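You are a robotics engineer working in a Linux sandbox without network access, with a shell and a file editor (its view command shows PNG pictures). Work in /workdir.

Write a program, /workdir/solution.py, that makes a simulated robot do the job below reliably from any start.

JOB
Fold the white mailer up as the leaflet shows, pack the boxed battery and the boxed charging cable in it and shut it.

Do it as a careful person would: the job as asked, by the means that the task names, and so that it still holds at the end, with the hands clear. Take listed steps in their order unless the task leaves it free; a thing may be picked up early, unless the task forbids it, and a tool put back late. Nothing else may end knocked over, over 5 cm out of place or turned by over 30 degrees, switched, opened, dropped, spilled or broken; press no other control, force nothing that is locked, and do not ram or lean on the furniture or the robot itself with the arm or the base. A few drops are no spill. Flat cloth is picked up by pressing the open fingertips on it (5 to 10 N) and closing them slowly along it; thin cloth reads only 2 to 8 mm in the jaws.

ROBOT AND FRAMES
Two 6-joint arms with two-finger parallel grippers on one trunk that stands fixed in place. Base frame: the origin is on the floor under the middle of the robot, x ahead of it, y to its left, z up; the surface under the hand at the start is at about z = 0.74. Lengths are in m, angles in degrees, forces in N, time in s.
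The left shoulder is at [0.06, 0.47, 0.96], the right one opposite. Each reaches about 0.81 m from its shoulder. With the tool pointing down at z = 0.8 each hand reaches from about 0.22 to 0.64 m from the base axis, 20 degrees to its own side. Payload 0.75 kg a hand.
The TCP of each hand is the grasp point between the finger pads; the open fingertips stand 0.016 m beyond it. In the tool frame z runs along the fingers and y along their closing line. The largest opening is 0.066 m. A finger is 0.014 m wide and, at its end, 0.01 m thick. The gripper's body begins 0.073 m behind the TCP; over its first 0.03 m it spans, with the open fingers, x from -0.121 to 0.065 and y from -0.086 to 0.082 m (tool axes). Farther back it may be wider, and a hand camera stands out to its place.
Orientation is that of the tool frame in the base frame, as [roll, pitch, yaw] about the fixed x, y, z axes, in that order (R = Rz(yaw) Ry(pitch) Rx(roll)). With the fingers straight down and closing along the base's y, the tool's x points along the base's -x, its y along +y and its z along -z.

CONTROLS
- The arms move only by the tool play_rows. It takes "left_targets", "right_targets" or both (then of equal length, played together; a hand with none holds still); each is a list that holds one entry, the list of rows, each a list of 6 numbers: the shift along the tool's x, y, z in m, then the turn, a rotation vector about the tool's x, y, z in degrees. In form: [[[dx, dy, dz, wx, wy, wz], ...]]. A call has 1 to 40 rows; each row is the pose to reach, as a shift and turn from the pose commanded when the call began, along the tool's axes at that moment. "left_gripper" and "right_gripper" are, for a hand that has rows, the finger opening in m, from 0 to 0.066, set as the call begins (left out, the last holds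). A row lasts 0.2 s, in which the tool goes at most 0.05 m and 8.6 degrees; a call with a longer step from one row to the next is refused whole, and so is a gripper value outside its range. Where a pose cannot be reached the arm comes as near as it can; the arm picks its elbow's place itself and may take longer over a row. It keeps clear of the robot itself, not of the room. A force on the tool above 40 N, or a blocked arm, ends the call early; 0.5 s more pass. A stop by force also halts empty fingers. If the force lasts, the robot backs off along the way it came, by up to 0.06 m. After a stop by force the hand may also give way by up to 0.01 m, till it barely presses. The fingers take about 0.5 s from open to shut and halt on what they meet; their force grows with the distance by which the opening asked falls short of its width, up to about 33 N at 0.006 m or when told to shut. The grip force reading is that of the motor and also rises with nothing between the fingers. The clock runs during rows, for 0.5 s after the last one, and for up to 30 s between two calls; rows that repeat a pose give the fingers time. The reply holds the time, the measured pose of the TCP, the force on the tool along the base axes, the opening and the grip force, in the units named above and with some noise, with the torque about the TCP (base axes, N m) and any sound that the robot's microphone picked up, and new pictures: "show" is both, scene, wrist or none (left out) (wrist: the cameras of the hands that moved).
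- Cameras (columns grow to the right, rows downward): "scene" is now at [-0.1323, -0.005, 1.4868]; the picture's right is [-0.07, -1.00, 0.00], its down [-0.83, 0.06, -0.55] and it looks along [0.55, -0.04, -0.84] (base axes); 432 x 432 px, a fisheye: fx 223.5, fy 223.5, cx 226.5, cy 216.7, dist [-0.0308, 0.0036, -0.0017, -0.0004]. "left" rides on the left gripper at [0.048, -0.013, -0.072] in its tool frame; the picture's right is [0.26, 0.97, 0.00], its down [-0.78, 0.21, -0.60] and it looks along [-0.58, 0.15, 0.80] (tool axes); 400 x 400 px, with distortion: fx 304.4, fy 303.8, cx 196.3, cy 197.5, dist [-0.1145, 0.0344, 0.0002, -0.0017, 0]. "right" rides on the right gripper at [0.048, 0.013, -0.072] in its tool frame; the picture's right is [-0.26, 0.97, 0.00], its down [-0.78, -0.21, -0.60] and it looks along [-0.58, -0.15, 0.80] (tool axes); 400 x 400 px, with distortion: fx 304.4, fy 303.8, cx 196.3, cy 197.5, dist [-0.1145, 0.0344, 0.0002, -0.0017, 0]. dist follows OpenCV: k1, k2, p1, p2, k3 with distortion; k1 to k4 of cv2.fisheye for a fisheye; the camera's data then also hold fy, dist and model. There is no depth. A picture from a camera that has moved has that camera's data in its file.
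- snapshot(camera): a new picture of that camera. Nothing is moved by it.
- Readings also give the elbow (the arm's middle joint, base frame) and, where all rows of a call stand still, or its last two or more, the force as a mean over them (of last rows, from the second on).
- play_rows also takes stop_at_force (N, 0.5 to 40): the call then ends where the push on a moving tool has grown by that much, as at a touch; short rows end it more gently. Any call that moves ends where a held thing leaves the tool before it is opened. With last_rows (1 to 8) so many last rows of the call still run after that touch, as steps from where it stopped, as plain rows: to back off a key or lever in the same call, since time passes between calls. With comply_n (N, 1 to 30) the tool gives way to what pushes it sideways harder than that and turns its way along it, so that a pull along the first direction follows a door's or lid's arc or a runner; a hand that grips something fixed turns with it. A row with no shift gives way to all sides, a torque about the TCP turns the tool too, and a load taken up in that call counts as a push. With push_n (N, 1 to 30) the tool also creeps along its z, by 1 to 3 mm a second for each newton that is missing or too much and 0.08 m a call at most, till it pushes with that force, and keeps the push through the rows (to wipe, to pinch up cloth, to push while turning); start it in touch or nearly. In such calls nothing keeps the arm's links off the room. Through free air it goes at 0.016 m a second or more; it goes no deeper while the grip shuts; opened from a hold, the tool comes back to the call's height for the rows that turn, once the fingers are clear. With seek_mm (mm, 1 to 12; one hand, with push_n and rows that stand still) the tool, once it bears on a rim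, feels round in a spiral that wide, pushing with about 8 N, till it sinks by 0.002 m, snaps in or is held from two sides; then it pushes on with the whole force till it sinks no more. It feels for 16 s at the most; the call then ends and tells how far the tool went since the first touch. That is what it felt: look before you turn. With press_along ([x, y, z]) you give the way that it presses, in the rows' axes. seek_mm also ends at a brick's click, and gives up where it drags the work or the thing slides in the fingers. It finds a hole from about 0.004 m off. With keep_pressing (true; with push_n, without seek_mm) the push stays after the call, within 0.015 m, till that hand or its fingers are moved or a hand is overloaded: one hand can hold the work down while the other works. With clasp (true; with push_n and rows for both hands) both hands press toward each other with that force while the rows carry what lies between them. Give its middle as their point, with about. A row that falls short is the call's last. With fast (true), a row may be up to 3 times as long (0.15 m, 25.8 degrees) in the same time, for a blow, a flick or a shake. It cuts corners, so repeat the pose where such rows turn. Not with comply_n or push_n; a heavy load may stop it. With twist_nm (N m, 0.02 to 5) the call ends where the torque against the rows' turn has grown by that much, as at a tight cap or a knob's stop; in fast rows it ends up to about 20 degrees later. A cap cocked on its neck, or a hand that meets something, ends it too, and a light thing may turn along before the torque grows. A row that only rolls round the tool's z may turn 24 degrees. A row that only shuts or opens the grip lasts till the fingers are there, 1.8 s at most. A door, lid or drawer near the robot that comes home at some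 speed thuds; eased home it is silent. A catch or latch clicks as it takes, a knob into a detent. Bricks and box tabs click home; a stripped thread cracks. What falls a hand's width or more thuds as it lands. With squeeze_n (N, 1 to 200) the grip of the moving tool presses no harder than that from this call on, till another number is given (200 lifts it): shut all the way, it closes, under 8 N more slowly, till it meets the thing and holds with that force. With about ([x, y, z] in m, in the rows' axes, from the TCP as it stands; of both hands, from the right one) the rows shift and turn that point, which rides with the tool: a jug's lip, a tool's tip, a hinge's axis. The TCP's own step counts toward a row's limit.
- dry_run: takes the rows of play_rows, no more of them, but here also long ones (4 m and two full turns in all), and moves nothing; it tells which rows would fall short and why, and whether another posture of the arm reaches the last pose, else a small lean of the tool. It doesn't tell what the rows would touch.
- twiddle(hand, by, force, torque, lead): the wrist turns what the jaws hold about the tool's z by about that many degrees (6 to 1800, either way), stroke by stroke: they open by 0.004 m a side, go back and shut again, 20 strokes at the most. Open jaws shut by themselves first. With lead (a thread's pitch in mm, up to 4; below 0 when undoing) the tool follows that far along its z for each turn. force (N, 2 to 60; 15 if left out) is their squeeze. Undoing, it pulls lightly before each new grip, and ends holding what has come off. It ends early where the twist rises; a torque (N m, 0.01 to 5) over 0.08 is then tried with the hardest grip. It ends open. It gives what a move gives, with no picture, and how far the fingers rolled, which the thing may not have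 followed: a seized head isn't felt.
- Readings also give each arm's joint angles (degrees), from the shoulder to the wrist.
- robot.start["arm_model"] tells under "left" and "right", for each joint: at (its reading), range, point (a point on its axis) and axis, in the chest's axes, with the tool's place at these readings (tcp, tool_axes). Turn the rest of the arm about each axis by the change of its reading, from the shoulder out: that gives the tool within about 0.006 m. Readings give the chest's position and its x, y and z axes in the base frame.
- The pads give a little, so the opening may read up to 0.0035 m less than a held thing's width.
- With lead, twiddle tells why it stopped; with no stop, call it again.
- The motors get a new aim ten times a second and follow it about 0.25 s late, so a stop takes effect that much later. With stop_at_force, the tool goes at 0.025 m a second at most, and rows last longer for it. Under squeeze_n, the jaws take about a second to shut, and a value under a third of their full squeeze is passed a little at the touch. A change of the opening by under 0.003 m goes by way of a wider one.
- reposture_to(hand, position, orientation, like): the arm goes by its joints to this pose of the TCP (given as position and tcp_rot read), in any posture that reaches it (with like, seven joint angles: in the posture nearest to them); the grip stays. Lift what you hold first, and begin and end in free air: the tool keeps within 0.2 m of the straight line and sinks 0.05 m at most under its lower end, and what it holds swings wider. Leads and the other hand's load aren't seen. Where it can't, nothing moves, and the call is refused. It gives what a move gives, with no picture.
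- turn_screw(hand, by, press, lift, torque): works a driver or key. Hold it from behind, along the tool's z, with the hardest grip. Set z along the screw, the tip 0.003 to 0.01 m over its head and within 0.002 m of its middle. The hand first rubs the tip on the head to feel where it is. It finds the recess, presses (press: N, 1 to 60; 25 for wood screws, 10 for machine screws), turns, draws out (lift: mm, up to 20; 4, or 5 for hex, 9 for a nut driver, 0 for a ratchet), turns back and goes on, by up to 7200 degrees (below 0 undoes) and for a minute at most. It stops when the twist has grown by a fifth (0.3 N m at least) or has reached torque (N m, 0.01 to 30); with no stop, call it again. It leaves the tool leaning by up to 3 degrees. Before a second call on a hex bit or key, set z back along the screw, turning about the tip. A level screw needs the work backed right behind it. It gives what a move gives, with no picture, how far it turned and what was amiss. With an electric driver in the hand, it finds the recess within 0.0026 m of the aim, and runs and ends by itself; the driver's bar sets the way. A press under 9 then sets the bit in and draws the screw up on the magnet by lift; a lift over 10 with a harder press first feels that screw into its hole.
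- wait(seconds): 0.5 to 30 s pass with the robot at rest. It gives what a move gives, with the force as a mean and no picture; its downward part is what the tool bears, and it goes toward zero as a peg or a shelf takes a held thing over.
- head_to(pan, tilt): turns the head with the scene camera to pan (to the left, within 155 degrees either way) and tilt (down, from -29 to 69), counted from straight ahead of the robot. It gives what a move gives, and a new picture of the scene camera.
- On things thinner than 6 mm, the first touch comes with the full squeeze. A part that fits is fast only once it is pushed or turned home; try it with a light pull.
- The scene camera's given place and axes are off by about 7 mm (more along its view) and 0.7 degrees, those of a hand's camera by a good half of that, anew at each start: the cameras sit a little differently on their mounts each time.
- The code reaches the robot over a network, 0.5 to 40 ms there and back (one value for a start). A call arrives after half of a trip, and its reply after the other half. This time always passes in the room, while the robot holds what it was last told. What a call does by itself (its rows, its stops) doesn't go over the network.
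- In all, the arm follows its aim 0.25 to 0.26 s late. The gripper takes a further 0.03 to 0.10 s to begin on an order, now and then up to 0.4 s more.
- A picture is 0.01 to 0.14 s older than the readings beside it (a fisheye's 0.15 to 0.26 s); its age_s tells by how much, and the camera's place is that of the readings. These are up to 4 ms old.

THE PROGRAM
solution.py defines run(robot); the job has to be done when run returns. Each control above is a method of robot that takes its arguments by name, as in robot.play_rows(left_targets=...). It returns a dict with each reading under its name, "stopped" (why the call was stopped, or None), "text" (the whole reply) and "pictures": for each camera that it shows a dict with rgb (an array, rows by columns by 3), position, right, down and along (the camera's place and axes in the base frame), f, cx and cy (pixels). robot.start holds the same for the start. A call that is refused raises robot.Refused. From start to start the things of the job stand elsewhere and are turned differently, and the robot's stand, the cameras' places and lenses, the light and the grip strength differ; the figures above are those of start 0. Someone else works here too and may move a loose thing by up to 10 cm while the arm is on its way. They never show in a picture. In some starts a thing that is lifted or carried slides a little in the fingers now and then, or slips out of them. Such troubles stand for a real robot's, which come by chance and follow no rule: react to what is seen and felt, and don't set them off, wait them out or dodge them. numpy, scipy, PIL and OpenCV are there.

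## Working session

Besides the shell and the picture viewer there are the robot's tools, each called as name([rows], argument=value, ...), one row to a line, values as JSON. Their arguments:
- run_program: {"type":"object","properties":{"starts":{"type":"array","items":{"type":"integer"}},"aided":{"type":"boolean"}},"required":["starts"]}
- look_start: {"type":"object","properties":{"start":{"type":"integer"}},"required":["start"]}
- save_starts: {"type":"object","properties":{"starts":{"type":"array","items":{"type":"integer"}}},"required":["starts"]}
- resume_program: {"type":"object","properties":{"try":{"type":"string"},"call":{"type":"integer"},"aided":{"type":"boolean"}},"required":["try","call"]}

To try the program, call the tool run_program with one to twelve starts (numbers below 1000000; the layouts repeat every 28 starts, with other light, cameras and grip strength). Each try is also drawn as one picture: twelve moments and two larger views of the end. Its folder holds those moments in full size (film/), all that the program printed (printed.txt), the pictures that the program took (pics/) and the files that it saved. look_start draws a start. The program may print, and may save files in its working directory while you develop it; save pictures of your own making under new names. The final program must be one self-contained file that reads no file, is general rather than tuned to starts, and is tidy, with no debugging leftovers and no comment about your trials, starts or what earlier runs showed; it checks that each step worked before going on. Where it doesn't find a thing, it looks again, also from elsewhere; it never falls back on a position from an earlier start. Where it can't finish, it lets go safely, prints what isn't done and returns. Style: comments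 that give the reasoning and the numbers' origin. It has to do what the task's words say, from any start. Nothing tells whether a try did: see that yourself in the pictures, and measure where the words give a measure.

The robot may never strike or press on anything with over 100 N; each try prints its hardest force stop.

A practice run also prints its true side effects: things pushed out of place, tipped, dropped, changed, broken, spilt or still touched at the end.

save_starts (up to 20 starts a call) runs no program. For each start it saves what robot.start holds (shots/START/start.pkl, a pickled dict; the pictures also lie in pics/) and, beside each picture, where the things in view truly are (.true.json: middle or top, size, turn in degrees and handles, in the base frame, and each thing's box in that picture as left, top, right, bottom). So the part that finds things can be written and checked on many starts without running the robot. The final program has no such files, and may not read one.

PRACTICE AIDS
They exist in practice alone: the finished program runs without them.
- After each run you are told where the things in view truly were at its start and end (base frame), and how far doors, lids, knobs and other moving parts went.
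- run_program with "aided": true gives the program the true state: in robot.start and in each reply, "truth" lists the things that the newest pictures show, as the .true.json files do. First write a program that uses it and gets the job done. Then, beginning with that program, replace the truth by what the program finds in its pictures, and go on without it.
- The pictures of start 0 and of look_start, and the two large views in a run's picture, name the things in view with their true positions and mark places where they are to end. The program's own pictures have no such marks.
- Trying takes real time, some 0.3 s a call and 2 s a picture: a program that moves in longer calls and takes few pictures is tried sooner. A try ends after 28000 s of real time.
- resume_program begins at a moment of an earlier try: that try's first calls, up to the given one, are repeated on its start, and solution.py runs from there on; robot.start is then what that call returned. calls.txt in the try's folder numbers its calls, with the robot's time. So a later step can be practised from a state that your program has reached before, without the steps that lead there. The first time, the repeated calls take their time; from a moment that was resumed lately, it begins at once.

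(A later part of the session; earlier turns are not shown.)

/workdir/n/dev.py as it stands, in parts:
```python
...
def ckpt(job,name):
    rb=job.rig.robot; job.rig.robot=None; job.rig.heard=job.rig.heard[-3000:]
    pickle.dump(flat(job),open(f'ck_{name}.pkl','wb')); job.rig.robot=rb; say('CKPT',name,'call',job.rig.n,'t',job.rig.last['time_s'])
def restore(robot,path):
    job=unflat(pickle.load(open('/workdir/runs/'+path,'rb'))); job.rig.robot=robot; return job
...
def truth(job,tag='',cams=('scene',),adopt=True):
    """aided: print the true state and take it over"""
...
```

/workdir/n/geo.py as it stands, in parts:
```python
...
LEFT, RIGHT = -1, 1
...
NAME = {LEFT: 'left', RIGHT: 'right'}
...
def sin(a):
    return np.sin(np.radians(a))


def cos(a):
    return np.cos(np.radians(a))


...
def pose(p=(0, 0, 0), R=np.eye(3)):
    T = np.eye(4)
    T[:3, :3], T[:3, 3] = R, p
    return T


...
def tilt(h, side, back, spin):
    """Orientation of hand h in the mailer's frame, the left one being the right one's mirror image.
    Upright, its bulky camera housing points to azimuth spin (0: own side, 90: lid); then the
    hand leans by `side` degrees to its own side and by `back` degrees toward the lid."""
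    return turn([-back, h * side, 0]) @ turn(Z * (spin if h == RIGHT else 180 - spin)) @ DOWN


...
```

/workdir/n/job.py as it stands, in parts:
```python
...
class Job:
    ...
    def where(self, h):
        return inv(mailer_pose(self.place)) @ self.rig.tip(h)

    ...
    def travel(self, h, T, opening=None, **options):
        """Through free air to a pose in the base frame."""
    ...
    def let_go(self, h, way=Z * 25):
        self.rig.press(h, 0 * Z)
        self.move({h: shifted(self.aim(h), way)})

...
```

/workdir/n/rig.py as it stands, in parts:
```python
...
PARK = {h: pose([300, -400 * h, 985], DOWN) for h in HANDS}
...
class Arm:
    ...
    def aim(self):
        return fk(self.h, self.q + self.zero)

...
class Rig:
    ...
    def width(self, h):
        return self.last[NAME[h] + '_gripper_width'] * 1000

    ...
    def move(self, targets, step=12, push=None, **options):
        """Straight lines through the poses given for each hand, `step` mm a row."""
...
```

```bash
cd /workdir; cat n/job.py n/fold.py n/dev.py; cat b.sh last.sh
```

```text
# ---------------------------------------------------------------- the job
class Job:
    def __init__(self, robot):
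        self.rig = Rig(robot)
        self.folds = {}

    def world(self, T):
        return mailer_pose(self.place) @ np.array(T)

    def where(self, h):
        return inv(mailer_pose(self.place)) @ self.rig.tip(h)

    def aim(self, h):
        return inv(mailer_pose(self.place)) @ self.rig.arm[h].aim()

    def move(self, targets, **options):
        return self.rig.move({h: self.world(T) for h, T in targets.items()}, **options)

    def clearance(self, h, q, opening, cloud):
        T = fk(h, q + self.rig.arm[h].zero)
        fingers, body = hand_points(T, opening)
        P = np.r_[fingers, body]
        other = np.concatenate(hand_points(self.rig.arm[-h].aim(), self.rig.arm[-h].opening))
        return min(np.min(hand_distance(T, opening, cloud)), np.min(hand_distance(T, opening, other)) - 3,
                   fingers[:, 2].min() - TABLE, body[:, 2].min() - TABLE - 10,
                   np.maximum(P[:, 0] - 172, P[:, 2] - 826).min() + 8,
                   (630 + 0.3 * np.clip(P[:, 2] - TABLE, 0, None) - P[:, 0]).min(), 10 * joint_room(q) + 20)

    def travel(self, h, T, opening=None, **options):
        """Through free air to a pose in the base frame."""
        arm, F = self.rig.arm[h], frames(self.folds)
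        opening = arm.opening if opening is None else opening
        cloud = np.concatenate([apply(mailer_pose(self.place) @ F[name], P) for name, P in PANEL_POINTS.items()])
        start, goal, wide = arm.q, arm.joints(T), max(opening, arm.opening)
        ends = [self.clearance(h, start, arm.opening, cloud), self.clearance(h, goal, opening, cloud)]

        def free(a, b):
            for q in np.linspace(a, b, int(abs(b - a).max() / 3) + 3)[1:]:
                tip = fk(h, q)
                need = min(25, *(room - 3 + 0.15 * gap(tip, fk(h, end))[0] for room, end in zip(ends, (start, goal))))
                if self.clearance(h, q, wide, cloud) < need:
                    return False
            return True

        def backed(T):
            poses = [shifted(T, d * way) for d in (40, 90, 150) for way in (-T[:3, 2], Z, unit(Z - h * Y), -h * Y)]
            return [q for q in (ik(h, P) - arm.zero for P in poses) if joint_room(q) > 0]
        if free(start, goal):
            return self.rig.swing({h: [goal]}, grip={h: opening}, **options)
        outs = [[]] + [[q] for q in backed(arm.aim()) if free(start, q)]
        ins = [[]] + [[q] for q in backed(T) if free(q, goal)]
        routes = [a + middle + b for middle in ([], [ik(h, PARK[h])]) for a in outs for b in ins]
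        for route in sorted(routes[1:], key=lambda r: np.abs(np.diff([start] + r + [goal], axis=0)).max(1).sum() + 5 * len(r)):
            if all(free(a, b) for a, b in zip([start] + route, route + [goal])):
                return self.rig.swing({h: route + [goal]}, grip={h: opening}, **options)
        raise Failed(f'no free way for the {NAME[h]} hand {ends}')

    def approach(self, h, T, opening, way=Z * 25):
        self.travel(h, self.world(shifted(T, way)), opening)

    def hold(self, h, x, y, lean=0, toward=0, opening=WIDEST, force=12):
        T = pose([h * x, y, CARD + 7 * abs(sin(lean))], tilt(h, lean * cos(toward), lean * sin(toward), toward + 180))
        self.approach(h, T, opening)
        self.move({h: [shifted(T, Z * 8), shifted(T, Z * 3), T]}, step=8, rest=0)
        self.rig.press(h, -force * Z)

    def let_go(self, h, way=Z * 25):
        self.rig.press(h, 0 * Z)
        self.move({h: shifted(self.aim(h), way)})

    def set_up(self):
        for h in HANDS:
            self.rig.reposture(h, PARK[h])
        view = View(self.rig.call('head_to', pan=0, tilt=56)['pictures']['scene'])
        score, self.place = find_blank(view)
        self.place = calibrate(self.rig, self.place)


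def keyed(knots, step=9):
    """Rows at even steps of the first column, interpolated between the knots."""
    knots = np.array(knots, float)
    return [knots[0]] + [k for a, b in zip(knots, knots[1:]) for k in np.linspace(a, b, int(abs(b[0] - a[0]) / step) + 2)[1:]]


def leading(R, p, direction):
    """Pose that puts the outer edge of the shut finger that leads in this direction at p."""
    return pose(p - R[:, 1] * 10 * np.sign(R[:, 1] @ direction), R)


def swung(folds, name, across, angle, radius):
    """The point of a panel's outside at this distance from its hinge, if the panel is turned to this angle."""
    parent, hinge, away, _ = PANELS[name]
    return apply(frames(folds)[parent], hinge + across * abs(np.cross(away, Z)) + radius * (away * cos(angle) + Z * sin(angle))
                 + CARD / 2 * (away * sin(angle) - Z * cos(angle)))


def lifting(h, folds, name, across, knots, sink=0):
    """knots: angle, radius, the hand's three tilt angles"""
    return [leading(tilt(h, *lean), swung(folds, name, across, angle, radius) - Z * sink, -PANELS[name][2])
            for angle, radius, *lean in keyed(knots)]


def catch_edge(job, h, name, across, length, lean):
    """Puts the finger on the table before a flat panel's edge and presses it against that edge."""
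    def at(angle, radius, sink):
        return lifting(h, job.folds, name, across, [(angle, length + radius, *lean)], sink)[0]
    job.approach(h, at(0, 8, 0), 0, Z * 15)
    job.move({h: at(0, 8, 4)}, step=5)
    sink = at(0, 8, 0)[2, 3] - job.where(h)[2, 3] + 1
    job.move({h: [at(0, 8, sink), at(0, -7, sink)]}, step=3)
    say('catch', name, round(sink, 1), job.where(h)[:3, 3] - at(0, 0, 0)[:3, 3])
    job.move({h: [at(a, -7, sink) for a in (11, 22, 33, 44)]}, step=6, rest=3)
    truth(job, 'pass1', (NAME[h],), False)
    job.move({h: [at(36, 8, sink), at(18, 9, sink), at(0, 7, sink - 1), at(0, -6, sink - 1)]}, step=6)
    truth(job, 'pass2', (NAME[h],), False)
    return sink - 1


def pinching(folds, name, x, y, pitch, flip):
    """Pose of a hand that holds a panel at this point of the flat blank, its fingers lying in the panel's plane."""
    z = -np.array([np.sign(x) * cos(pitch), sin(pitch), 0])
    return frames(folds)[name] @ pose([x, y, CARD / 2], np.c_[np.cross(Z * flip, z), Z * flip, z])
import pickle,traceback
LOG=[]; TRUTH={}
def say(*a):
    np.set_printoptions(precision=1,suppress=True,linewidth=200)
    open('out.txt','a').write(' '.join(str(x) for x in a)+'\n')
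def note_call(rig,name,r):
    rig.n=getattr(rig,'n',0)+1
    LOG.append(dict(n=rig.n,name=name,r=r,arm={h:dict(a.__dict__) for h,a in rig.arm.items()}))
    extra=[l[:170] for l in r['text'].split('\n') if l.strip() and not l.startswith(('left_','right_','time','chest','head','taken','stops so far')) and 'joints allow' not in l]
    if extra: say('call',rig.n,extra)
def flat(o):
    if type(o).__name__ in CLS: return ('@obj',type(o).__name__,flat(o.__dict__))
    if isinstance(o,dict): return {k:flat(v) for k,v in o.items()}
    if isinstance(o,list): return [flat(v) for v in o]
    return o
CLS=('Job','Rig','Arm','View','Item')
def unflat(o):
    if isinstance(o,tuple) and len(o)==3 and isinstance(o[0],str) and o[0]=='@obj':
        x=object.__new__(globals()[o[1]]); x.__dict__.update(unflat(o[2])); return x
    if isinstance(o,dict): return {k:unflat(v) for k,v in o.items()}
    if isinstance(o,list): return [unflat(v) for v in o]
    return o
def ckpt(job,name):
    rb=job.rig.robot; job.rig.robot=None; job.rig.heard=job.rig.heard[-3000:]
    pickle.dump(flat(job),open(f'ck_{name}.pkl','wb')); job.rig.robot=rb; say('CKPT',name,'call',job.rig.n,'t',job.rig.last['time_s'])
def restore(robot,path):
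    job=unflat(pickle.load(open('/workdir/runs/'+path,'rb'))); job.rig.robot=robot; return job
TN={'front wall':'front','back wall':'back','lid':'lid','tuck flap':'tuck','white mailer':'floor'}
for _s in HANDS:
    for _a,_b in (('front ear','front ear'),('back ear','back ear'),('lid wing','wing'),('outer wall','outer'),('wall top','top'),('inner wall','inner')): TN[NAME[_s]+' '+_a]=(_b,_s)
def short(n): return n if isinstance(n,str) else NAME[n[1]][0].upper()+''.join(w[0] for w in n[0].split())
def fmt(folds): return ' '.join(f'{short(n)}={a:.0f}' for n,a in folds.items() if abs(a)>0.9)
def parse_truth(things):
    t={TN.get(x['name'].replace('white mailer ',''),x['name']):x for x in things}
    return t
def truth(job,tag='',cams=('scene',),adopt=True):
    """aided: print the true state and take it over"""
    t={}
    for c in cams: t.update(parse_truth(job.rig.call('snapshot',camera=c).get('truth',[])))
    if not t: return t
    TRUTH.update(t); folds={n:t[n]['now'] for n in PANELS if n in t and 'now' in t[n]}
    allf={**job.folds,**folds}; F=frames(allf)
    known=[n for n in folds if n in ('front','back','lid','tuck') and (PANELS[n][0]=='floor' or PANELS[n][0] in folds) or n[0]=='outer']
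    A=np.array([apply(F[n],PANELS[n][1]) for n in known]+([[0,0,0]] if 'floor' in t else []))
    Bw=np.array([t[n]['pivot'] for n in known]+([t['floor']['centre']] if 'floor' in t else []))*1000
    if len(A)<2: say('  T',job.rig.n,tag,'?',fmt(folds)); return t
    f=lambda x:np.r_[(apply(mailer_pose(x),A)-Bw)[:,:2].ravel(),(x[2]-t['floor']['yaw'])*2 if 'floor' in t else 0]
    p=least_squares(f,job.place).x
    if not hasattr(job,'bias'): job.bias=job.place-p; job.bias[2]=0
    say('  T',job.rig.n,tag,'place',p+job.bias,'err',job.place-p-job.bias,'tilt',t.get('floor',{}).get('tilt'),fmt(folds))
    if adopt: job.place=p+job.bias; job.folds=allf
    return t
def run(robot):
    try: main(robot)
    except Exception as e: say(traceback.format_exc()[-900:])
    finally: pickle.dump(LOG,open('log.pkl','wb'))
#!/bin/bash
cd /workdir; cat n/geo.py n/rig.py n/eye.py n/job.py n/fold.py n/dev.py "$@" > solution.py; python3 -m py_compile solution.py
#!/bin/bash
cd /workdir; d=$(ls -d runs/* | tail -1); echo $d; tail -${2:-80} $d/out.txt | cut -c1-260; tail -8 $d/printed.txt | cut -c1-300
n=$(ls $d/pics/*.png 2>/dev/null| grep -v "/000_" | grep -E "${1:-left|right}" | wc -l)
[ $n -gt 0 ] && python3 mont.py ${3:-5} ${4:-320} $(ls $d/pics/*.png | grep -v "/000_" | grep -E "${1:-left|right}" | tail -${5:-15})
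```

```bash
cd /workdir; cat n/eye.py; for f in 2 3 4 5 6; do echo "--- e$f"; cat n/e$f.py; done
```

```text
# ---------------------------------------------------------------- cameras
def camera_in_hand(h):
    return TCP @ pose([48, 13 * h, -72], turn(Z * (90 + 14.8 * h)) @ turn(X * -36.55))


def hand_camera(h, q, zero, mount):
    return fk(h, q + zero) @ camera_in_hand(h) @ twist(mount)


def looking(h, eye, at, spin):
    """Pose of the hand that puts its camera at eye, with the point `at` in the picture's free upper part."""
    along = unit(np.array(at) - eye)
    right = unit(np.cross(along, [0.01, 0.02, 1]))
    R = np.c_[right, np.cross(along, right), along] @ turn(Z * spin) @ turn(X * -7)
    return pose(eye, R) @ inv(camera_in_hand(h))


class View:
    """A picture and the pose of the camera that took it."""

    def __init__(self, picture, camera=None):
        self.rgb = picture['rgb'].astype(np.float32)
        self.K = np.array([[picture['f'], 0, picture['cx']], [0, picture['fy'], picture['cy']], [0, 0, 1]])
        self.dist, self.fisheye = np.array(picture['dist'], float), picture['model'] == 'fisheye'
        if camera is None:
            u, _, v = np.linalg.svd(np.c_[picture['right'], picture['down'], picture['along']])
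            camera = pose(np.array(picture['position']) * 1000, u @ v)
        self.camera = camera

    def project(self, P, camera=None):
        x, y, z = np.moveaxis(apply(inv(self.camera if camera is None else camera), P), -1, 0)
        k = self.dist
        if self.fisheye:
            r = np.hypot(x, y) + 1e-9
            t = np.arctan2(r, z)
            scale = t * np.polyval(np.r_[k[3::-1], 1], t * t) / r
            u, v = x * scale, y * scale
        else:
            a, b = x / np.maximum(z, 0.1), y / np.maximum(z, 0.1)
            r2 = np.minimum(a * a + b * b, 2)
            scale = np.polyval([k[4], k[1], k[0], 1], r2)
            u = a * scale + 2 * k[2] * a * b + k[3] * (r2 + 2 * a * a)
            v = b * scale + 2 * k[3] * a * b + k[2] * (r2 + 2 * b * b)
        return np.stack([u, v], -1) * np.diag(self.K)[:2] + self.K[:2, 2]

    def from_above(self, xs, ys, z):
        gx, gy = np.meshgrid(xs, ys, indexing='ij')
        return sample(self.rgb, self.project(np.stack([gx, gy, np.full(gx.shape, z)], -1)))


def sample(image, uv):
    uv = np.asarray(uv, np.float32)
    grid = uv if uv.ndim == 3 else uv[None]
    return cv2.remap(image, grid[..., 0], grid[..., 1], cv2.INTER_LINEAR).reshape(uv.shape[:-1] + image.shape[2:])


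HALF = np.array([(11, -111.6), (88.4, -111.6), (88.4, -110.3), (112.5, -108.8), (137, -94.8), (137, -58.5), (137, -54.8),
                 (148.8, -54.8), (149, -51.8), (210, -48.8), (210, -38), (211.5, -38), (211.5, -19), (210, -19), (210, 19),
                 (211.5, 19), (211.5, 38), (210, 38), (210, 48.8), (149, 51.8), (148.8, 54.8), (137, 54.8), (137, 58.5),
                 (137, 94.8), (112.5, 108.8), (97, 109.8), (100, 119.5), (108, 126), (117, 136.5), (131.3, 158),
                 (131.3, 195), (82.3, 212.5), (79.3, 216), (79.3, 248), (73.5, 262.7), (70, 265), (60, 268.5), (0, 268.5)])


def blank_rim():
    points, normals = [], []
    for a, b in zip(HALF, HALF[1:]):
        length = np.linalg.norm(b - a)
        d = (b - a) / length
        if length >= 12 and a[1] != 248:
            for t in np.arange(3, length - 2, 5):
                for s in HANDS:
                    points.append([*(a + d * t) * [s, 1], CARD / 2])
                    normals.append([s * d[1], -d[0], 0])
    return np.array(points), np.array(normals)


def find_blank(view):
    cell, n = 4, 72
    xs, ys = np.arange(0, 850, cell), np.arange(-550, 550, cell)
    image = view.from_above(xs, ys, TABLE) + 1
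    blueness = image[..., 2] / image[..., 0]
    middle = np.outer((xs > 250) & (xs < 550), abs(ys) < 350)
    lit = image[..., 0] > 0.55 * np.percentile(image[middle][:, 0], 70)
    wood, white = np.percentile(blueness[middle & lit], [25, 85])
    score = np.clip((blueness - (wood + white) / 2) / (white - wood) * 3, -1, 1) * lit * (blueness < white + 0.2)
    best = (-1, None)
    for yaw in range(-180, 180, 3):
        R = turn(Z * yaw)[:2, :2]
        outline = (np.r_[HALF, HALF[::-1] * [-1, 1]] - [0, 60]) @ R.T
        shape = np.zeros((2 * n + 1, 2 * n + 1), np.uint8)
        cv2.fillPoly(shape, [np.round((outline[:, ::-1] / cell + n) * 16).astype(np.int32)], 1, shift=4)
        around, rim = cv2.dilate(shape, np.ones((11, 11))) - shape, shape - cv2.erode(shape, np.ones((11, 11)))
        kernel = (rim / rim.sum() + 0.5 * shape / shape.sum() - 1.5 * around / around.sum()) / 3
        match = cv2.filter2D(score.astype(np.float32), -1, kernel, borderType=cv2.BORDER_CONSTANT)
        i, j = np.unravel_index(match.argmax(), match.shape)
        if match[i, j] > best[0]:
            best = (match[i, j], np.r_[[xs[i], ys[j]] - R @ [0, 60], yaw])
    return best


def find_edges(view, camera, P, N, reach):
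    blue = cv2.GaussianBlur(view.rgb[..., 2], (0, 0), 0.8)
    uv = view.project(P, camera)
    along, out = view.project(P + np.cross(Z, N) * 2, camera) - uv, view.project(P + N * 2, camera) - uv
    normal = np.c_[along[:, 1], -along[:, 0]]
    normal *= (np.sign((normal * out).sum(1)) / (np.linalg.norm(normal, axis=1) + 1e-9))[:, None]
    s = np.arange(-reach - 1, reach + 1.1, 0.5)
    values = sample(blue, uv[:, None] + normal[:, None] * s[:, None])
    drop, s = values[:, :-4] - values[:, 4:], s[2:-2]
    i, k = np.arange(len(P)), np.clip(drop.argmax(1), 1, len(s) - 2)
    a, b, c = drop[i, k - 1], drop[i, k], drop[i, k + 1]
    edge = uv + normal * (s[k] + 0.25 * np.clip((a - c) / np.minimum(a - 2 * b + c, -1e-6), -2, 2))[:, None]
    card, wood = sample(view.rgb, edge - normal * 3) + 1, sample(view.rgb, edge + normal * 3) + 1
    ok = ((b > 8) & (wood[:, 0] > 0.55 * card[:, 0]) & (card[:, 2] / card[:, 0] > 0.72)
          & (wood[:, 2] / wood[:, 0] < 0.85 * card[:, 2] / card[:, 0])
          & (edge > 4).all(1) & (edge < len(blue) - 5).all(1) & (apply(inv(camera), P)[:, 2] > 30))
    return P[ok], edge[ok], normal[ok]


def edge_errors(view, camera, P, edge, normal):
    return ((view.project(P, camera) - edge) * normal).sum(1)


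def match_blank(view, place, reaches=(30, 20, 10, 5, 3)):
    start, x = inv(mailer_pose(place)) @ view.camera, np.zeros(6)
    for reach in reaches:
        found = find_edges(view, start @ twist(x), *BLANK_RIM, reach)

        def errors(x):
            return np.r_[edge_errors(view, start @ twist(x), *found), x / [10, 10, 10, 3, 3, 3] * reach / 10]
        x = least_squares(errors, x, loss='soft_l1' if reach > 10 else 'cauchy', f_scale=reach / 6,
                          x_scale=[10, 10, 10, 1, 1, 1]).x
    return found if len(found[0]) > 50 and np.median(abs(errors(x))) < 0.5 else None


BLANK_RIM = blank_rim()


def survey_postures(h, place, count=6):
    rng, options = np.random.default_rng(3), []
    for _ in range(20000):
        at = apply(mailer_pose(place), [rng.uniform(-30, 100) * h, rng.uniform(-20, 120), 0])
        eye = at + rng.uniform([-150, -170, 200], [150, 170, 330])
        T = looking(h, eye, at, rng.uniform(0, 360))
        q = ik(h, T)
        if joint_room(q) > 6 and T[2, 3] > 850 and T[2, 2] < -0.55 and 250 < T[0, 3] < 500 and abs(q[3]) < 60 and eye[0] > 220:
            options.append(q)
        if len(options) == 60:
            break
    options, chosen = np.array(options), options[:1]
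    while len(chosen) < count:
        apart = np.min([np.linalg.norm((options - q) * [3, 2, 2, 2, 2, 1], axis=1) for q in chosen], 0)
        chosen.append(options[apart.argmax()])
    return sorted(chosen, key=lambda q: q[5])


def calibrate(rig, place):
    shots = []
    for h in HANDS:
        for q in survey_postures(h, place):
            picture = rig.swing({h: [q]}, show='wrist')['pictures'][NAME[h]]
            q = rig.read_joints(h)
            view = View(picture, hand_camera(h, q, np.zeros(6), np.zeros(6)))
            found = match_blank(view, place)
            if found:
                shots.append((h, q, view, found))
        rig.swing({h: [ik(h, PARK[h])]})
    spread = np.tile([1.5] * 6 + [3, 3, 5, 0.4, 0.4, 0.4], 2)

    def errors(x):
        to_mailer, arms = inv(mailer_pose(place + x[24:])), dict(zip(HANDS, x[:24].reshape(2, 2, 6)))
        return np.concatenate([x[:24] / spread * 1.5] + [edge_errors(view, to_mailer @ hand_camera(h, q, *arms[h]), *found)
                                                         for h, q, view, found in shots])
    fit = least_squares(errors, np.zeros(27), loss='soft_l1', f_scale=0.7)
    for h, (zero, mount) in zip(HANDS, fit.x[:24].reshape(2, 2, 6)):
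        rig.arm[h].zero, rig.arm[h].mount = zero, mount
    say('calibrated', len(shots), np.median(abs(fit.fun)).round(2), place + fit.x[24:])
    return place + fit.x[24:]
--- e2
def go(J,h,poses,tag,cams=None,**k):
    J.move({h:poses},**k); e=J.where(h)[:3,3]-J.aim(h)[:3,3]
    truth(J,f'{tag} e{e}',cams or (NAME[h],))
def lift_front(J):
    g=J.rig; h=LEFT
    J.hold(RIGHT,57,44,29,31,56); truth(J,'held',('left',))
    s=catch_edge(J,h,'front',-45,58,(5,12,0))
    L=lambda *k:lifting(h,J.folds,'front',-45,k,s)
    go(J,h,L((0,50,5,12,0),(45,50,10,5,0),(75,44,15,-4,3)),'75',step=5)
    s=0
    go(J,h,L((75,44,15,-4,3),(110,44,22,-2,3)),'110',step=6)
    go(J,h,L((110,44,22,-2,3),(152,46,29,2,3)),'152',step=6)
    g.wait(6); truth(J,'wait',('left',))
    go(J,h,L((152,46,29,2,3),(110,46,22,-2,3),(68,48,15,-4,3)),'rest',('left','scene'),step=8)
def lift_ear(J):
    g=J.rig; h=LEFT; n=('back ear',h)
    s=catch_edge(J,h,n,76,48.6,(-5,-8,95))
    L=lambda *k:lifting(h,J.folds,n,76,k,s)
    go(J,h,L((0,41,-5,-8,95),(45,41,3,-5,100)),'45',step=4)
    go(J,h,L((45,41,3,-5,100),(75,35,12,-3,105),(112,36,24,-1,110)),'112',step=5)
    g.wait(5)
    go(J,h,L((112,36,24,-1,110),(40,40,20,-1,110)),'rest',step=8)
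def main(robot):
    J=restore(robot,'024_start5/ck_canon.pkl')
    lift_front(J)
    ckpt(J,'front')
    lift_ear(J)
    ckpt(J,'ear')
--- e3
def go(J,h,poses,tag,cams=None,**k):
    J.move({h:poses},**k); e=J.where(h)[:3,3]-J.aim(h)[:3,3]
    truth(J,f'{tag} e{e}',cams or (NAME[h],))
def main(robot):
    J=restore(robot,'030_start5/ck_ear.pkl'); g=J.rig; h=LEFT; n=('back ear',h)
    J.let_go(h,Z*40-X*20); J.let_go(RIGHT)
    J.hold(RIGHT,142,-4,40,-12,50,18); truth(J,'held',('scene',))
    def P(*knots):
        return [pinching({'back':a,n:e},n,-88.4-28,53.6+46,p,-1) for a,e,p in keyed(knots,7)]
    T=P((0,62,23))[0]
    J.approach(h,T,26,-T[:3,2]*30); J.move({h:T},step=6)
    g.grip({h:0},squeeze_n=15); truth(J,'pinch',('left',)); say(g.width(h))
    go(J,h,P((0,62,23),(70,31,43)),'70',('scene',),step=5)
    go(J,h,P((70,31,43),(105,-33,38)),'105',('scene',),step=5)
    go(J,h,P((105,-33,38),(157,-65,30)),'157',('scene','right','left'),step=5)
    g.wait(6); truth(J,'wait',('scene','left'))
    go(J,h,P((157,-65,30),(105,-33,38),(85,15,41)),'85',('scene',),step=5)
    g.grip({h:26}); T=J.aim(h); J.move({h:shifted(T,-T[:3,2]*35)}); truth(J,'free',('scene','left'))
    ckpt(J,'back')
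--- e4
def go(J,h,poses,tag,cams=None,**k):
    J.move({h:poses},**k); e=J.where(h)[:3,3]-J.aim(h)[:3,3]
    truth(J,f'{tag} e{e}',cams or (NAME[h],))
def ear(J,h,wall):
    n=(wall+' ear',h); k=-1 if wall=='front' else 1
    u,r,t0,t1=(38,30,(40,2,68),(42,0,64)) if k<0 else (34,31,(48,-6,170),(52,-12,165))
    def P(a0,a1):
        return [pushing({**J.folds,n:a},n,h*(88.4+u),k*(53.6+r),tilt(h,*np.add(t0,np.subtract(t1,t0)*max(a,0)/128))) for a, in keyed([[a0],[a1]],10)]
    J.approach(h,P(-26,0)[0],0,np.array([h*15,0,20]))
    go(J,h,P(-26,128),f'{n}',('scene',NAME[h]),step=7)
    J.rig.wait(5)
    go(J,h,P(128,50),'rest',('scene',NAME[h]),step=10)
    J.move({h:shifted(J.aim(h),np.array([h*25,0,25]))})
def main(robot):
    J=restore(robot,'032_start5/ck_back.pkl'); g=J.rig; h=LEFT; J.folds['back']=83.5
    J.let_go(RIGHT)
    J.hold(RIGHT,48,-24,0,90,50); truth(J,'held',('scene',))
    ear(J,h,'front'); ear(J,h,'back')
    ckpt(J,'ears')
--- e5
def go(J,h,poses,tag,cams=None,**k):
    J.move({h:poses},**k); e=J.where(h)[:3,3]-J.aim(h)[:3,3]
    truth(J,f'{tag} e{e}',cams or ('scene',NAME[h]))
def straddle(h,x,z,lean,opening,y=-10):
    R=tilt(h,lean,-3,-90)
    return pose([h*(x-opening/2*cos(lean)),y,z+opening/2*sin(lean)],R)
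def lead(h,x,z,lean,opening,y=-10):
    R=tilt(h,lean,-3,-90); d=opening/2+10
    return pose([h*(x+d*cos(lean)),y,z-d*sin(lean)],R)
def main(robot):
    J=restore(robot,'034_start5/ck_ears.pkl'); g=J.rig; h=LEFT; n=('inner',h)
    s=catch_edge(J,h,n,-8,56.4,(-8,-8,-90))
    L=lambda *k:lifting(h,J.folds,n,-8,k,s); J.folds[('top',h)]=J.folds[('outer',h)]=0
    go(J,h,L((0,50,-8,-8,-90),(25,50,4,-6,-90),(62,45,8,-3,-90)),'62',step=5); w=56
    A=lambda w,*k:[lead(h,90.7+r*cos(a),r*sin(a),l,w) for a,r,l in keyed(k)]
    go(J,h,A(0,(25,91,9),(60,89,13))[1:],'60',step=7)
    go(J,h,A(w,(75,88,15),(112,88,17)),'112',step=12,grip={h:w})
    ckpt(J,'up')
    go(J,h,[straddle(h,106,58,17,w),straddle(h,100,36,14,w)],'over',step=6)
    go(J,h,[straddle(h,92,32,10,40)],'l10',step=6,grip={h:40})
    ckpt(J,'over')
    J.let_go(RIGHT,Z*30); J.travel(RIGHT,PARK[RIGHT]); truth(J,'free')
    go(J,h,[straddle(h,92,24,0,26)],'26',step=6,grip={h:26})
    go(J,h,[straddle(h,92,18,0,14)],'14',step=6,grip={h:14})
    g.grip({h:0},squeeze_n=200,rest=8); truth(J,'shut'); say(g.width(h))
    g.grip({h:26}); truth(J,'open'); go(J,h,[straddle(h,102,90,0,26)],'out')
    ckpt(J,'side')
--- e6
def go(J,h,poses,tag,cams=None,**k):
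    J.move({h:poses},**k); e=J.where(h)[:3,3]-J.aim(h)[:3,3]
    truth(J,f'{tag} e{e}',cams or ('scene',NAME[h]))
def straddle(h,x,z,lean,opening,y=-10):
    R=tilt(h,lean,-3,-90)
    return pose([h*(x-opening/2*cos(lean)),y,z+opening/2*sin(lean)],R)
def lead(h,x,z,lean,opening,y=-10):
    R=tilt(h,lean,-3,-90); d=opening/2+10
    return pose([h*(x+d*cos(lean)),y,z-d*sin(lean)],R)
def centre(h,x,z,lean,y=-10): return straddle(h,x,z,lean,0,y)
def main(robot):
    J=restore(robot,'039_start5/ck_up.pkl'); g=J.rig; h=LEFT; g.wait(4); w=18
    A=lambda w,*k:[lead(h,90.7+r*cos(a),r*sin(a),l,w) for a,r,l in keyed(k)]
    go(J,h,A(56,(112,88,17),(55,88,13))[1:],'back',step=12)
    go(J,h,[lead(h,145,55,13,w),lead(h,130,36,13,w)],'out',step=12,grip={h:w})
    go(J,h,A(w,(45,52,13),(90,50,15)),'90',step=7)
    ckpt(J,'up2')
    go(J,h,[lead(h,90,60,15,w),lead(h,82,67,15,w)],'d10',step=4)
    go(J,h,[lead(h,72,68,15,w)],'d20',step=4)
    go(J,h,[straddle(h,96,56,15,w),straddle(h,92,51,15,w)],'O51',step=4)
    go(J,h,[straddle(h,91,44,12,w)],'O44',step=4)
    ckpt(J,'o44')
    J.let_go(RIGHT,np.array([10,0,30])); J.travel(RIGHT,PARK[RIGHT]); truth(J,'free',('scene','left'))
    go(J,h,[straddle(h,91,34,5,w)],'O34',step=4)
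    go(J,h,[straddle(h,92,22,0,10)],'d',step=4,grip={h:10})
    g.grip({h:0},squeeze_n=12,rest=8); truth(J,'shut',('scene','left')); say(g.width(h))
    go(J,h,[centre(h,88,14,0)],'e',step=3)
    g.grip({h:40}); truth(J,'open',('scene','left'))
    ckpt(J,'side')
```

```bash
cd /workdir; cat design.py; cat tmp/d9.py; python3 - <<'E'
import json
d=json.load(open('shots/5/pics/000_scene.true.json'))
print(type(d))
for t in (d if isinstance(d,list) else d.get('things',[]))[:40]: print(json.dumps(t)[:420])
E
```

```text
exec(open('/workdir/n/geo.py').read()); exec(open('/workdir/n/fold.py').read())
np.set_printoptions(precision=1,suppress=True,linewidth=200)
from scipy.optimize import differential_evolution
PLACE=(345,0,-90)
def cloud(folds):
    F=frames(folds); return {n:apply(F[n],P) for n,P in PANEL_POINTS.items()}
class State:
    """one moment: folds, and which panels each hand's tip may touch"""
    def __init__(s,folds,touch={},near={}):
        s.folds=folds; c=cloud(folds); s.P=np.concatenate(list(c.values()))
        s.names=[n for n in c for _ in c[n]]
        s.touch={h:np.array([n in touch.get(h,()) for n in s.names]) for h in HANDS}
        s.near={h:np.array([n in near.get(h,()) for n in s.names]) for h in HANDS}
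        s.up=s.P[:,2]>4
def margins(st,hands,place=PLACE):
    """hands: {h:(T,opening)} in box frame -> dict of margins, 1 = just enough"""
    B=mailer_pose(place); m={}; pts={}
    for h,(T,w) in hands.items():
        n=NAME[h][0]; q=ik(h,B@T); m[n+'q']=joint_room(q)/10
        t,f,b=hand_distance(T,w,st.P); tc=st.touch[h]; nr=st.near[h]; o=st.up&~tc&~nr
        if o.any():
            for k,d,need in (('tip',t,6),('fing',f,7),('body',b,12)):
                i=np.argmin(np.where(o,d,999)); m[f'{n}{k}:{st.names[i]}']=d[i]/need
        if (tc&st.up).any(): m[n+'fing*']=(f[tc&st.up].min()+3)/5; m[n+'body*']=b[tc&st.up].min()/10
        if (nr&st.up).any(): m[n+'body+']=b[nr&st.up].min()/10
        F,Bd=hand_points(T,w); pts[h]=np.r_[F,Bd]
        m[n+'table']=Bd[:,2].min()/28; m[n+'ftable']=(F[np.r_[0:len(F)]%len(FINGER_POINTS)>=8,2].min()+2)/6
        W=apply(B,pts[h]); m[n+'plat']=np.maximum(W[:,0]-172,W[:,2]-826).min()/10
        m[n+'leaf']=(635+np.clip(W[:,2]-740,0,300)*0.3-W[:,0]).min()/20
    if len(hands)==2:
        m['hands']=min(min(d.min() for d in hand_distance(hands[h][0],hands[h][1],pts[-h])) for h in HANDS)/20
    return m
def score(seq,places=(PLACE,),show=False):
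    allm=[]
    for i,(st,hands) in enumerate(seq):
        for pl in places: allm+=[(v,k,i) for k,v in margins(st,hands,pl).items()]
    v=np.array([a[0] for a in allm])
    if show:
        seen=set(); out=[]
        for a in sorted(allm,key=lambda a:a[0]):
            if a[1] not in seen and a[0]<2.2: seen.add(a[1]); out.append(f'{a[1]}@{a[2]}={a[0]:.1f}')
        print('  ',' '.join(out[:9]))
    return -np.log(np.exp(-3*np.clip(v,-20,9)).sum())/3
def optimise(build,bounds,n=2500,seed=0,pen=None,x0=None):
    lo,hi=np.array(bounds,float).T; rng=np.random.default_rng(seed)
    f=lambda x:score(build(x))-(pen(x) if pen else 0)
    k=30; pop=lo+(hi-lo)*rng.random((k*3,len(lo)))
    if x0 is not None: pop[0]=x0
    val=np.array([f(x) for x in pop]); i=np.argsort(-val)[:k]; pop,val=pop[i],val[i]
    for it in range(n):
        j=it%k; a,b=rng.choice(k,2,replace=False); best=pop[np.argsort(-val)[rng.integers(6)]]
        x=pop[j]+rng.uniform(.4,.9)*(best-pop[j]+pop[a]-pop[b]); x=np.clip(np.where(rng.random(len(x))<.85,x,pop[j]),lo,hi)
        v=f(x)
        if v>val[j]: pop[j],val[j]=x,v
    x=pop[val.argmax()].round(); print('best',round(val.max(),2),[int(v) for v in x]); score(build(x),show=True); return x
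def draw(seq,path='/workdir/tmp/a.png',views=((-60,30),(0,0),(90,0)),size=260):
    rows=[]
    for az,el in views:
        V=turn(X*(-90+el))@turn(Z*az); row=[]
        for st,hands in seq:
            im=np.full((size,size,3),255,np.uint8); polys=[]; F=frames(st.folds)
            for n,p in PANELS.items(): polys.append((apply(F[n],p[3]),(200,225,235)))
            for h,(T,w) in hands.items():
                cs=[b.corners for b in BODY]+[(s.corners+Y*w/2)*[1,k,1] for s in (FINGERTIP,FINGER) for k in (1,-1)]
                for c in cs:
                    c=apply(T,c); hull=cv2.convexHull((c@V.T)[:,:2].astype(np.float32),returnPoints=False)[:,0]
                    polys.append((c[hull],(120,120,220) if h==RIGHT else (220,150,120)))
            for P,col in sorted(polys,key=lambda p:(p[0]@V.T)[:,2].mean()-(500 if p[0][:,2].max()<4 else 0)):
                uv=(((P-[0,20,80])@V.T)[:,:2]*[1,-1]*size/460+size/2).round().astype(np.int32)
                cv2.fillPoly(im,[uv],col); cv2.polylines(im,[uv],True,(0,0,0))
            row.append(im)
        rows.append(np.hstack(row))
    cv2.imwrite(path,np.vstack(rows))
def hold(h,x,y,lean,az,w=66):
    return pose([h*x,y,CARD+7*abs(sin(lean))],tilt(h,lean*cos(az),lean*sin(az),az+180)),w
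def lerp(t,ts,vs):
    vs=np.array(vs,float); return np.array([np.interp(t,ts,v) for v in vs.T])

def showq(seq):
    for st,hs in seq: print('  ',*[f'{NAME[h][0]} {ik(h,mailer_pose(PLACE)@T).round()} {T[:3,3].round()}' for h,(T,w) in hs.items()])
exec(open('design.py').read())
import pickle
s=pickle.load(open('shots/0/start.pkl','rb')); m=s['arm_model']['left']; print(str(m)[:900])
B=mailer_pose(PLACE)
for x,z in ((195,5),(160,45),(120,50),(80,70),(70,40)):
  for spin in (-90,-105,-75):
    print(x,z,spin,' | '.join(' '.join('%d,%d,%d'%tuple(ik(LEFT,B@pose([-x,-8,z],tilt(LEFT,l,b,spin)))[3:]) for l in (0,15,30,45)) for b in (0,-12,-25)))
<class 'dict'>
{"name": "white mailer", "centre": [0.304, -0.008, 0.741], "size": [0.181, 0.107, 0.002], "yaw": -81.0, "tilt": 0, "foot_top_z": [0.74, 0.742], "box": [194, 163, 246, 196]}
{"name": "boxed battery", "centre": [0.323, -0.343, 0.748], "size": [0.052, 0.084, 0.016], "yaw": 127.0, "tilt": 0, "foot_top_z": [0.74, 0.756], "box": [291, 159, 315, 182]}
{"name": "white mailer inside", "top": [0.308, -0.008, 0.742], "size": [0.142, 0.081], "yaw": -81.0}
{"name": "boxed charging cable", "centre": [0.296, 0.302, 0.749], "size": [0.046, 0.08, 0.018], "yaw": 161.0, "tilt": 0, "foot_top_z": [0.74, 0.758], "box": [129, 178, 152, 195]}
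{"name": "white mailer right outer wall", "centre": [0.321, -0.127, 0.741], "moves": "turns", "axis": [-0.99, -0.15, 0.0], "pivot": [0.317, -0.098, 0.741], "now": -0.0, "shut_open": [90.0, 0.0], "box": [239, 160, 262, 187]}
{"name": "white mailer right wall top", "centre": [0.326, -0.158, 0.741], "moves": "turns", "axis": [-0.99, -0.15, 0.0], "pivot": [0.326, -0.155, 0.741], "now": 0.0, "shut_open": [90.0, 0.0]}
{"name": "white mailer right inner wall", "centre": [0.331, -0.188, 0.741], "handles": [[0.334, -0.209, 0.741]], "moves": "turns", "axis": [-0.99, -0.15, 0.0], "pivot": [0.326, -0.16, 0.741], "now": 0.0, "shut_open": [90.0, 0.0], "box": [255, 159, 276, 182]}
{"name": "white mailer right back ear", "centre": [0.4, -0.107, 0.741], "handles": [[0.399, -0.125, 0.741]], "moves": "turns", "axis": [-0.99, -0.15, 0.0], "pivot": [0.399, -0.083, 0.741], "now": 0.0, "shut_open": [90.0, 0.0], "box": [236, 151, 251, 162]}
{"name": "white mailer right front ear", "centre": [0.24, -0.131, 0.741], "handles": [[0.247, -0.148, 0.741]], "moves": "turns", "axis": [-0.99, -0.15, 0.0], "pivot": [0.235, -0.108, 0.741], "now": -0.0, "shut_open": [90.0, 0.0], "box": [246, 184, 262, 196]}
{"name": "white mailer back wall", "centre": [0.385, 0.004, 0.741], "moves": "turns", "axis": [0.15, -0.99, 0.0], "pivot": [0.357, 0.0, 0.741], "now": -0.0, "shut_open": [90.0, 0.0], "box": [193, 152, 240, 171]}
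{"name": "white mailer front wall", "centre": [0.222, -0.02, 0.741], "moves": "turns", "axis": [-0.15, 0.99, 0.0], "pivot": [0.251, -0.016, 0.741], "now": 0.0, "shut_open": [90.0, 0.0], "box": [199, 186, 249, 198]}
{"name": "white mailer right lid wing", "centre": [0.483, -0.087, 0.741], "handles": [[0.496, -0.105, 0.741]], "moves": "turns", "axis": [-0.99, -0.15, 0.0], "pivot": [0.477, -0.066, 0.741], "now": 0.0, "shut_open": [90.0, 0.0], "box": [229, 134, 243, 151]}
{"name": "white mailer left back ear", "centre": [0.367, 0.114, 0.741], "handles": [[0.361, 0.132, 0.741]], "moves": "turns", "axis": [0.99, 0.15, 0.0], "pivot": [0.373, 0.092, 0.741], "now": 0.0, "shut_open": [90.0, 0.0], "box": [181, 160, 196, 174]}
{"name": "white mailer left outer wall", "centre": [0.286, 0.111, 0.741], "moves": "turns", "axis": [0.99, 0.15, 0.0], "pivot": [0.29, 0.082, 0.741], "now": -0.0, "shut_open": [90.0, 0.0], "box": [179, 171, 199, 198]}
{"name": "white mailer left wall top", "centre": [0.281, 0.141, 0.741], "moves": "turns", "axis": [0.99, 0.15, 0.0], "pivot": [0.282, 0.139, 0.741], "now": 0.0, "shut_open": [90.0, 0.0]}
{"name": "white mailer left inner wall", "centre": [0.277, 0.172, 0.741], "handles": [[0.274, 0.193, 0.741]], "moves": "turns", "axis": [0.99, 0.15, 0.0], "pivot": [0.281, 0.144, 0.741], "now": 0.0, "shut_open": [90.0, 0.0], "box": [165, 175, 182, 201]}
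```

View /workdir/start0/pics/000_scene.png

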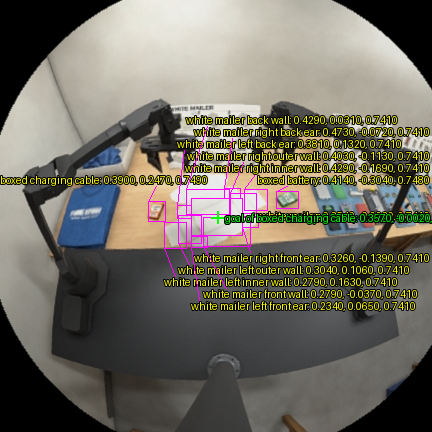

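```bash
cd /workdir; for r in 039 040; do echo "== $r"; cut -c1-230 runs/${r}_start5/out.txt | head -40; done; python3 - <<'E'
import json
d=json.load(open('shots/5/pics/000_scene.true.json'))
print({k:(v if k!='things' else '...') for k,v in d.items()})
for t in d['things'][16:]: print(json.dumps(t)[:330])
E
```

```text
== 039
catch ('inner', -1) 2.5 [ 1.6  0.4 -1.3]
  T 129 pass1 place [337.4   2.4 -86.9] err [ 1.  -0.6 -0.4] tilt 0 front=86 back=86 Lfe=74 Lt=14 Li=23 Rfe=-8
  T 131 pass2 place [337.6   2.2 -86.9] err [ 0.8 -0.4 -0.4] tilt 0 front=86 back=86 Li=7 Rfe=-8
  T 134 62 e[-1.6  1.1  2.1] place [337.6   2.2 -86.9] err [ 0.8 -0.4 -0.4] tilt 0 front=86 back=86 Lfe=74 Lbe=75 Lt=13 Li=50 Rfe=-8
  T 137 60 e[-1.   0.4  1.4] place [337.4   2.1 -86.9] err [0.1 0.  0. ] tilt 0 front=83 back=84 Lfe=74 Lbe=76 Lo=31 Lt=13 Li=55 Rfe=-8
  T 140 112 e[ 0.2 -0.1  1.4] place [337.4   2.1 -86.9] err [0. 0. 0.] tilt 0 front=78 back=78 Lfe=87 Lbe=87 Lo=81 Lt=12 Li=61 Rfe=-8
CKPT up call 140 t 301.6
  T 143 over e[-1.5  0.1  1.2] place [337.4   2.1 -86.9] err [ 0. -0.  0.] tilt 0 front=78 back=78 Lfe=90 Lo=90 Lt=12 Li=96 Rfe=-8
  T 146 l10 e[-2.   5.2  9.1] place [338.2   1.2 -87.3] err [-0.9  0.9  0.3] tilt 0 front=78 back=78 Lfe=88 Lo=85 Lt=9 Li=107 Rfe=-8
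CKPT over call 146 t 305.2
call 147 ['right hand out of reach, approached as far as the arm can: row 1 (row 1: the arm would meet the other arm; short by 0.015 m and 2.0 degrees)']
RESYNC 1 6.983590541538799 5.164030080690825
  T 152 free place [334.5  -3.3 -88.2] err [3.7 4.5 0.9] tilt 0 front=78 back=79 Lfe=89 Lo=87 Lt=8 Li=115 Rfe=-8 Rbe=-10
  T 155 26 e[0.5 0.7 3.5] place [333.8  -2.8 -88.3] err [ 0.7 -0.5  0.1] tilt 0 front=79 back=79 Lfe=90 Lo=90 Lt=17 Li=131 Rfe=-8 Rbe=-10
  T 158 14 e[3.1 1.3 4.9] place [334.1  -3.8 -88. ] err [-0.3  1.  -0.3] tilt 0 front=79 back=79 Lfe=90 Lo=90 Lt=37 Li=128 Rfe=-8 Rbe=-10
  T 160 shut place [334.9  -7.  -87.7] err [-0.8  3.3 -0.3] tilt 0 front=80 back=80 Lfe=90 Lo=90 Lt=52 Li=127 Rfe=-8 Rbe=-10
5.1000000000000005
  T 162 open place [334.    2.3 -88.2] err [ 1.  -9.4  0.6] tilt 0 front=80 back=80 Lfe=89 Lo=89 Lt=36 Li=116 Rfe=-8 Rbe=-10
  T 165 out e[ 0.7 -0.3  0.8] place [327.4  14.7 -87.8] err [  6.5 -12.4  -0.5] tilt 40 front=80 back=80 Lfe=89 Lo=89 Lt=36 Li=114 Rfe=-8 Rbe=-8 Ro=1
CKPT side call 165 t 330.5
== 040
  T 145 free place [338.2   1.5 -87. ] err [-0.8  0.6  0. ] tilt 0 front=78 back=78 Lfe=87 Lo=82 Lt=10 Li=61 Rfe=-8 Rbe=-10
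  T 148 a e[ 1.  -0.5  1.5] place [338.2   1.5 -87. ] err [ 0. -0.  0.] tilt 0 front=78 back=78 Lfe=89 Lo=88 Lt=12 Li=80 Rfe=-8 Rbe=-10
CKPT a call 148 t 314.2
  T 151 b e[ 0.7 -1.1 -0.4] place [337.6   1.6 -86.8] err [ 0.6 -0.1 -0.1] tilt 0 front=78 back=78 Lfe=87 Lo=80 Lt=11 Li=96 Rfe=-8 Rbe=-10
  T 154 c1 e[4.4 0.6 6.8] place [338.2   0.7 -86.9] err [-0.6  0.9  0. ] tilt 0 front=78 back=78 Lfe=99 Lo=86 Lt=-3 Li=113 Rfe=-8 Rbe=-10
  T 157 c2 e[ 8.8  0.1 13.9] place [338.2   0.7 -86.9] err [-0.  0. -0.] tilt 0 front=80 back=78 Lfe=112 Lo=92 Lt=-3 Li=113 Rfe=-8 Rbe=-10
  T 160 d e[13.3  0.3 29.1] place [338.1   0.7 -86.9] err [ 0.1 -0.  -0. ] tilt 0 front=82 back=78 Lfe=116 Lo=94 Lt=4 Li=108 Rfe=-8 Rbe=-10
  T 163 shut place [339.4  -0.5 -86.8] err [-1.3  1.2 -0. ] tilt 0 front=81 back=78 Lfe=100 Lo=92 Lt=6 Li=119 Rfe=-8 Rbe=-10
23.2
  T 166 e e[5.7 2.1 9.3] place [341.6  -2.2 -86.8] err [-2.2  1.7 -0. ] tilt 0 front=81 back=79 Lfe=90 Lo=90 Lt=40 Li=128 Rfe=-8 Rbe=-10
  T 169 e e[ 6.2  3.1 10.3] place [345.   -6.9 -86.1] err [-3.4  4.7 -0.8] tilt 0 front=81 back=80 Lfe=90 Lo=90 Lt=51 Li=127 Rfe=-8 Rbe=-10
  T 172 open place [343.4   2.2 -86.9] err [ 1.6 -9.   0.9] tilt 0 front=81 back=80 Lfe=89 Lo=90 Lt=36 Li=117 Rfe=-8 Rbe=-10
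CKPT side call 172 t 333.7
{'time_s': 0.0, 'things': '...'}
```

```bash
cd /workdir; cat > n/e7.py <<'E'
def go(J,h,poses,tag,cams=None,**k):
    J.move({h:poses},**k); e=J.where(h)[:3,3]-J.aim(h)[:3,3]
    truth(J,f'{tag} e{e} w{J.rig.width(h):.1f} F{np.array(J.rig.last[NAME[h]+"_wrist_force"])}',cams or ('scene',NAME[h]))
def straddle(h,x,z,lean,opening,y=-10):
    R=tilt(h,lean,-3,-90)
    return pose([h*(x-opening/2*cos(lean)),y,z+opening/2*sin(lean)],R)
def main(robot):
    J=restore(robot,'039_start5/ck_up.pkl'); g=J.rig; h=LEFT; w=56
    go(J,h,[straddle(h,104,58,17,w),straddle(h,93,50,17,w)],'over',step=6)
    J.let_go(RIGHT,np.array([15,0,30])); J.travel(RIGHT,PARK[RIGHT]); truth(J,'free')
    go(J,h,[straddle(h,91,47,12,w)],'a',step=4)
    for w,z,l in ((46,46,8),(36,46,5),(26,46,2),(18,46,0),(12,46,0)):
        go(J,h,[straddle(h,91,z,l,w)],f'w{w}',step=4,grip={h:w})
    ckpt(J,'w12')
    go(J,h,[straddle(h,91,46,0,6)],f'shut',step=4,grip={h:0},squeeze_n=12,rest=6)
    for z in (42,38,34,30,26):
        go(J,h,[straddle(h,91,z,0,6)],f'z{z}',step=2)
    go(J,h,[straddle(h,91,40,0,6)],f'open',step=4,grip={h:50},rest=4)
E
./b.sh n/e7.py
```

```text
(no output)
```

resume_program(try="runs/039_start5", call=140, aided=true)

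```text
start 5: the program ran to its end; ended at 332 s after 46 calls; force stops 0; side effects: spares box left inner is still touched; picture: runs/042_start5/film.png
truly, at the start (base frame, m): white mailer middle [0.304, -0.008, 0.741], turned -81.0 degrees; boxed battery middle [0.323, -0.343, 0.748], turned 127.0 degrees; white mailer inside top [0.308, -0.008, 0.742], turned -81.0 degrees; boxed charging cable middle [0.296, 0.302, 0.749], turned 161.0 degrees; white mailer right outer wall middle [0.321, -0.127, 0.741], turned to -0.0 degrees (shut 90.0, open 0.0); white mailer right wall top middle [0.326, -0.158, 0.741], turned to 0.0 degrees (shut 90.0, open 0.0); white mailer right inner wall middle [0.331, -0.188, 0.741], turned to 0.0 degrees (shut 90.0, open 0.0); white mailer right back ear middle [0.4, -0.107, 0.741], turned to 0.0 degrees (shut 90.0, open 0.0); white mailer right front ear middle [0.24, -0.131, 0.741], turned to -0.0 degrees (shut 90.0, open 0.0); white mailer back wall middle [0.385, 0.004, 0.741], turned to -0.0 degrees (shut 90.0, open 0.0); white mailer front wall middle [0.222, -0.02, 0.741], turned to 0.0 degrees (shut 90.0, open 0.0); white mailer right lid wing middle [0.483, -0.087, 0.741], turned to 0.0 degrees (shut 90.0, open 0.0); white mailer left back ear middle [0.367, 0.114, 0.741], turned to 0.0 degrees (shut 90.0, open 0.0); white mailer left outer wall middle [0.286, 0.111, 0.741], turned to -0.0 degrees (shut 90.0, open 0.0); white mailer left wall top middle [0.281, 0.141, 0.741], turned to 0.0 degrees (shut 90.0, open 0.0); white mailer left inner wall middle [0.277, 0.172, 0.741], turned to 0.0 degrees (shut 90.0, open 0.0)
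truly, at the end (base frame, m): white mailer middle [0.336, -0.004, 0.741], turned -85.0 degrees; boxed battery middle [0.323, -0.343, 0.748], turned 127.0 degrees; white mailer inside top [0.34, -0.004, 0.742], turned -85.0 degrees; boxed charging cable middle [0.296, 0.302, 0.749], turned 161.0 degrees; white mailer left wall top middle [0.328, 0.09, 0.801], turned to 23.3 degrees (shut 90.0, open 0.0); white mailer left inner wall middle [0.33, 0.064, 0.789], turned to 101.3 degrees (shut 90.0, open 0.0); white mailer left outer wall middle [0.328, 0.088, 0.77], turned to 86.2 degrees (shut 90.0, open 0.0); white mailer left front ear middle [0.293, 0.082, 0.772], turned to 88.6 degrees (shut 90.0, open 0.0); white mailer front wall middle [0.278, -0.009, 0.769], turned to 79.8 degrees (shut 90.0, open 0.0); white mailer back wall middle [0.394, 0.001, 0.77], turned to 79.8 degrees (shut 90.0, open 0.0); white mailer lid middle [0.409, 0.003, 0.85], turned to 0.0 degrees (shut 90.0, open 0.0); white mailer tuck flap middle [0.422, 0.004, 0.927], turned to -0.0 degrees (shut 90.0, open 0.0); white mailer right front ear middle [0.284, -0.12, 0.767], turned to -8.4 degrees (shut 90.0, open 0.0); white mailer right back ear middle [0.408, -0.11, 0.767], turned to -9.8 degrees (shut 90.0, open 0.0); white mailer right outer wall middle [0.346, -0.123, 0.741], turned to -0.0 degrees (shut 90.0, open 0.0); white mailer right lid wing middle [0.418, -0.101, 0.851], turned to 0.2 degrees (shut 90.0, open 0.0)
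truly, parts that move: white mailer right outer wall turns from 90 (shut) to 0 (open) degrees: -0 at the start, -0 to 0.2 on the way, -0 at the end; white mailer right wall top turns from 90 (shut) to 0 (open) degrees: 0 at the start, 0 to 0 on the way, 0 at the end; white mailer right inner wall turns from 90 (shut) to 0 (open) degrees: 0 at the start, -0.6 to 0 on the way, -0.6 at the end; white mailer right back ear turns from 90 (shut) to 0 (open) degrees: 0 at the start, -9.8 to 0 on the way, -9.8 at the end; white mailer right front ear turns from 90 (shut) to 0 (open) degrees: -0 at the start, -8.5 to -0 on the way, -8.4 at the end; white mailer back wall turns from 90 (shut) to 0 (open) degrees: -0 at the start, -0 to 79.8 on the way, 79.8 at the end; white mailer front wall turns from 90 (shut) to 0 (open) degrees: 0 at the start, 0 to 79.8 on the way, 79.8 at the end; white mailer right lid wing turns from 90 (shut) to 0 (open) degrees: 0 at the start, 0 to 0.2 on the way, 0.2 at the end
```

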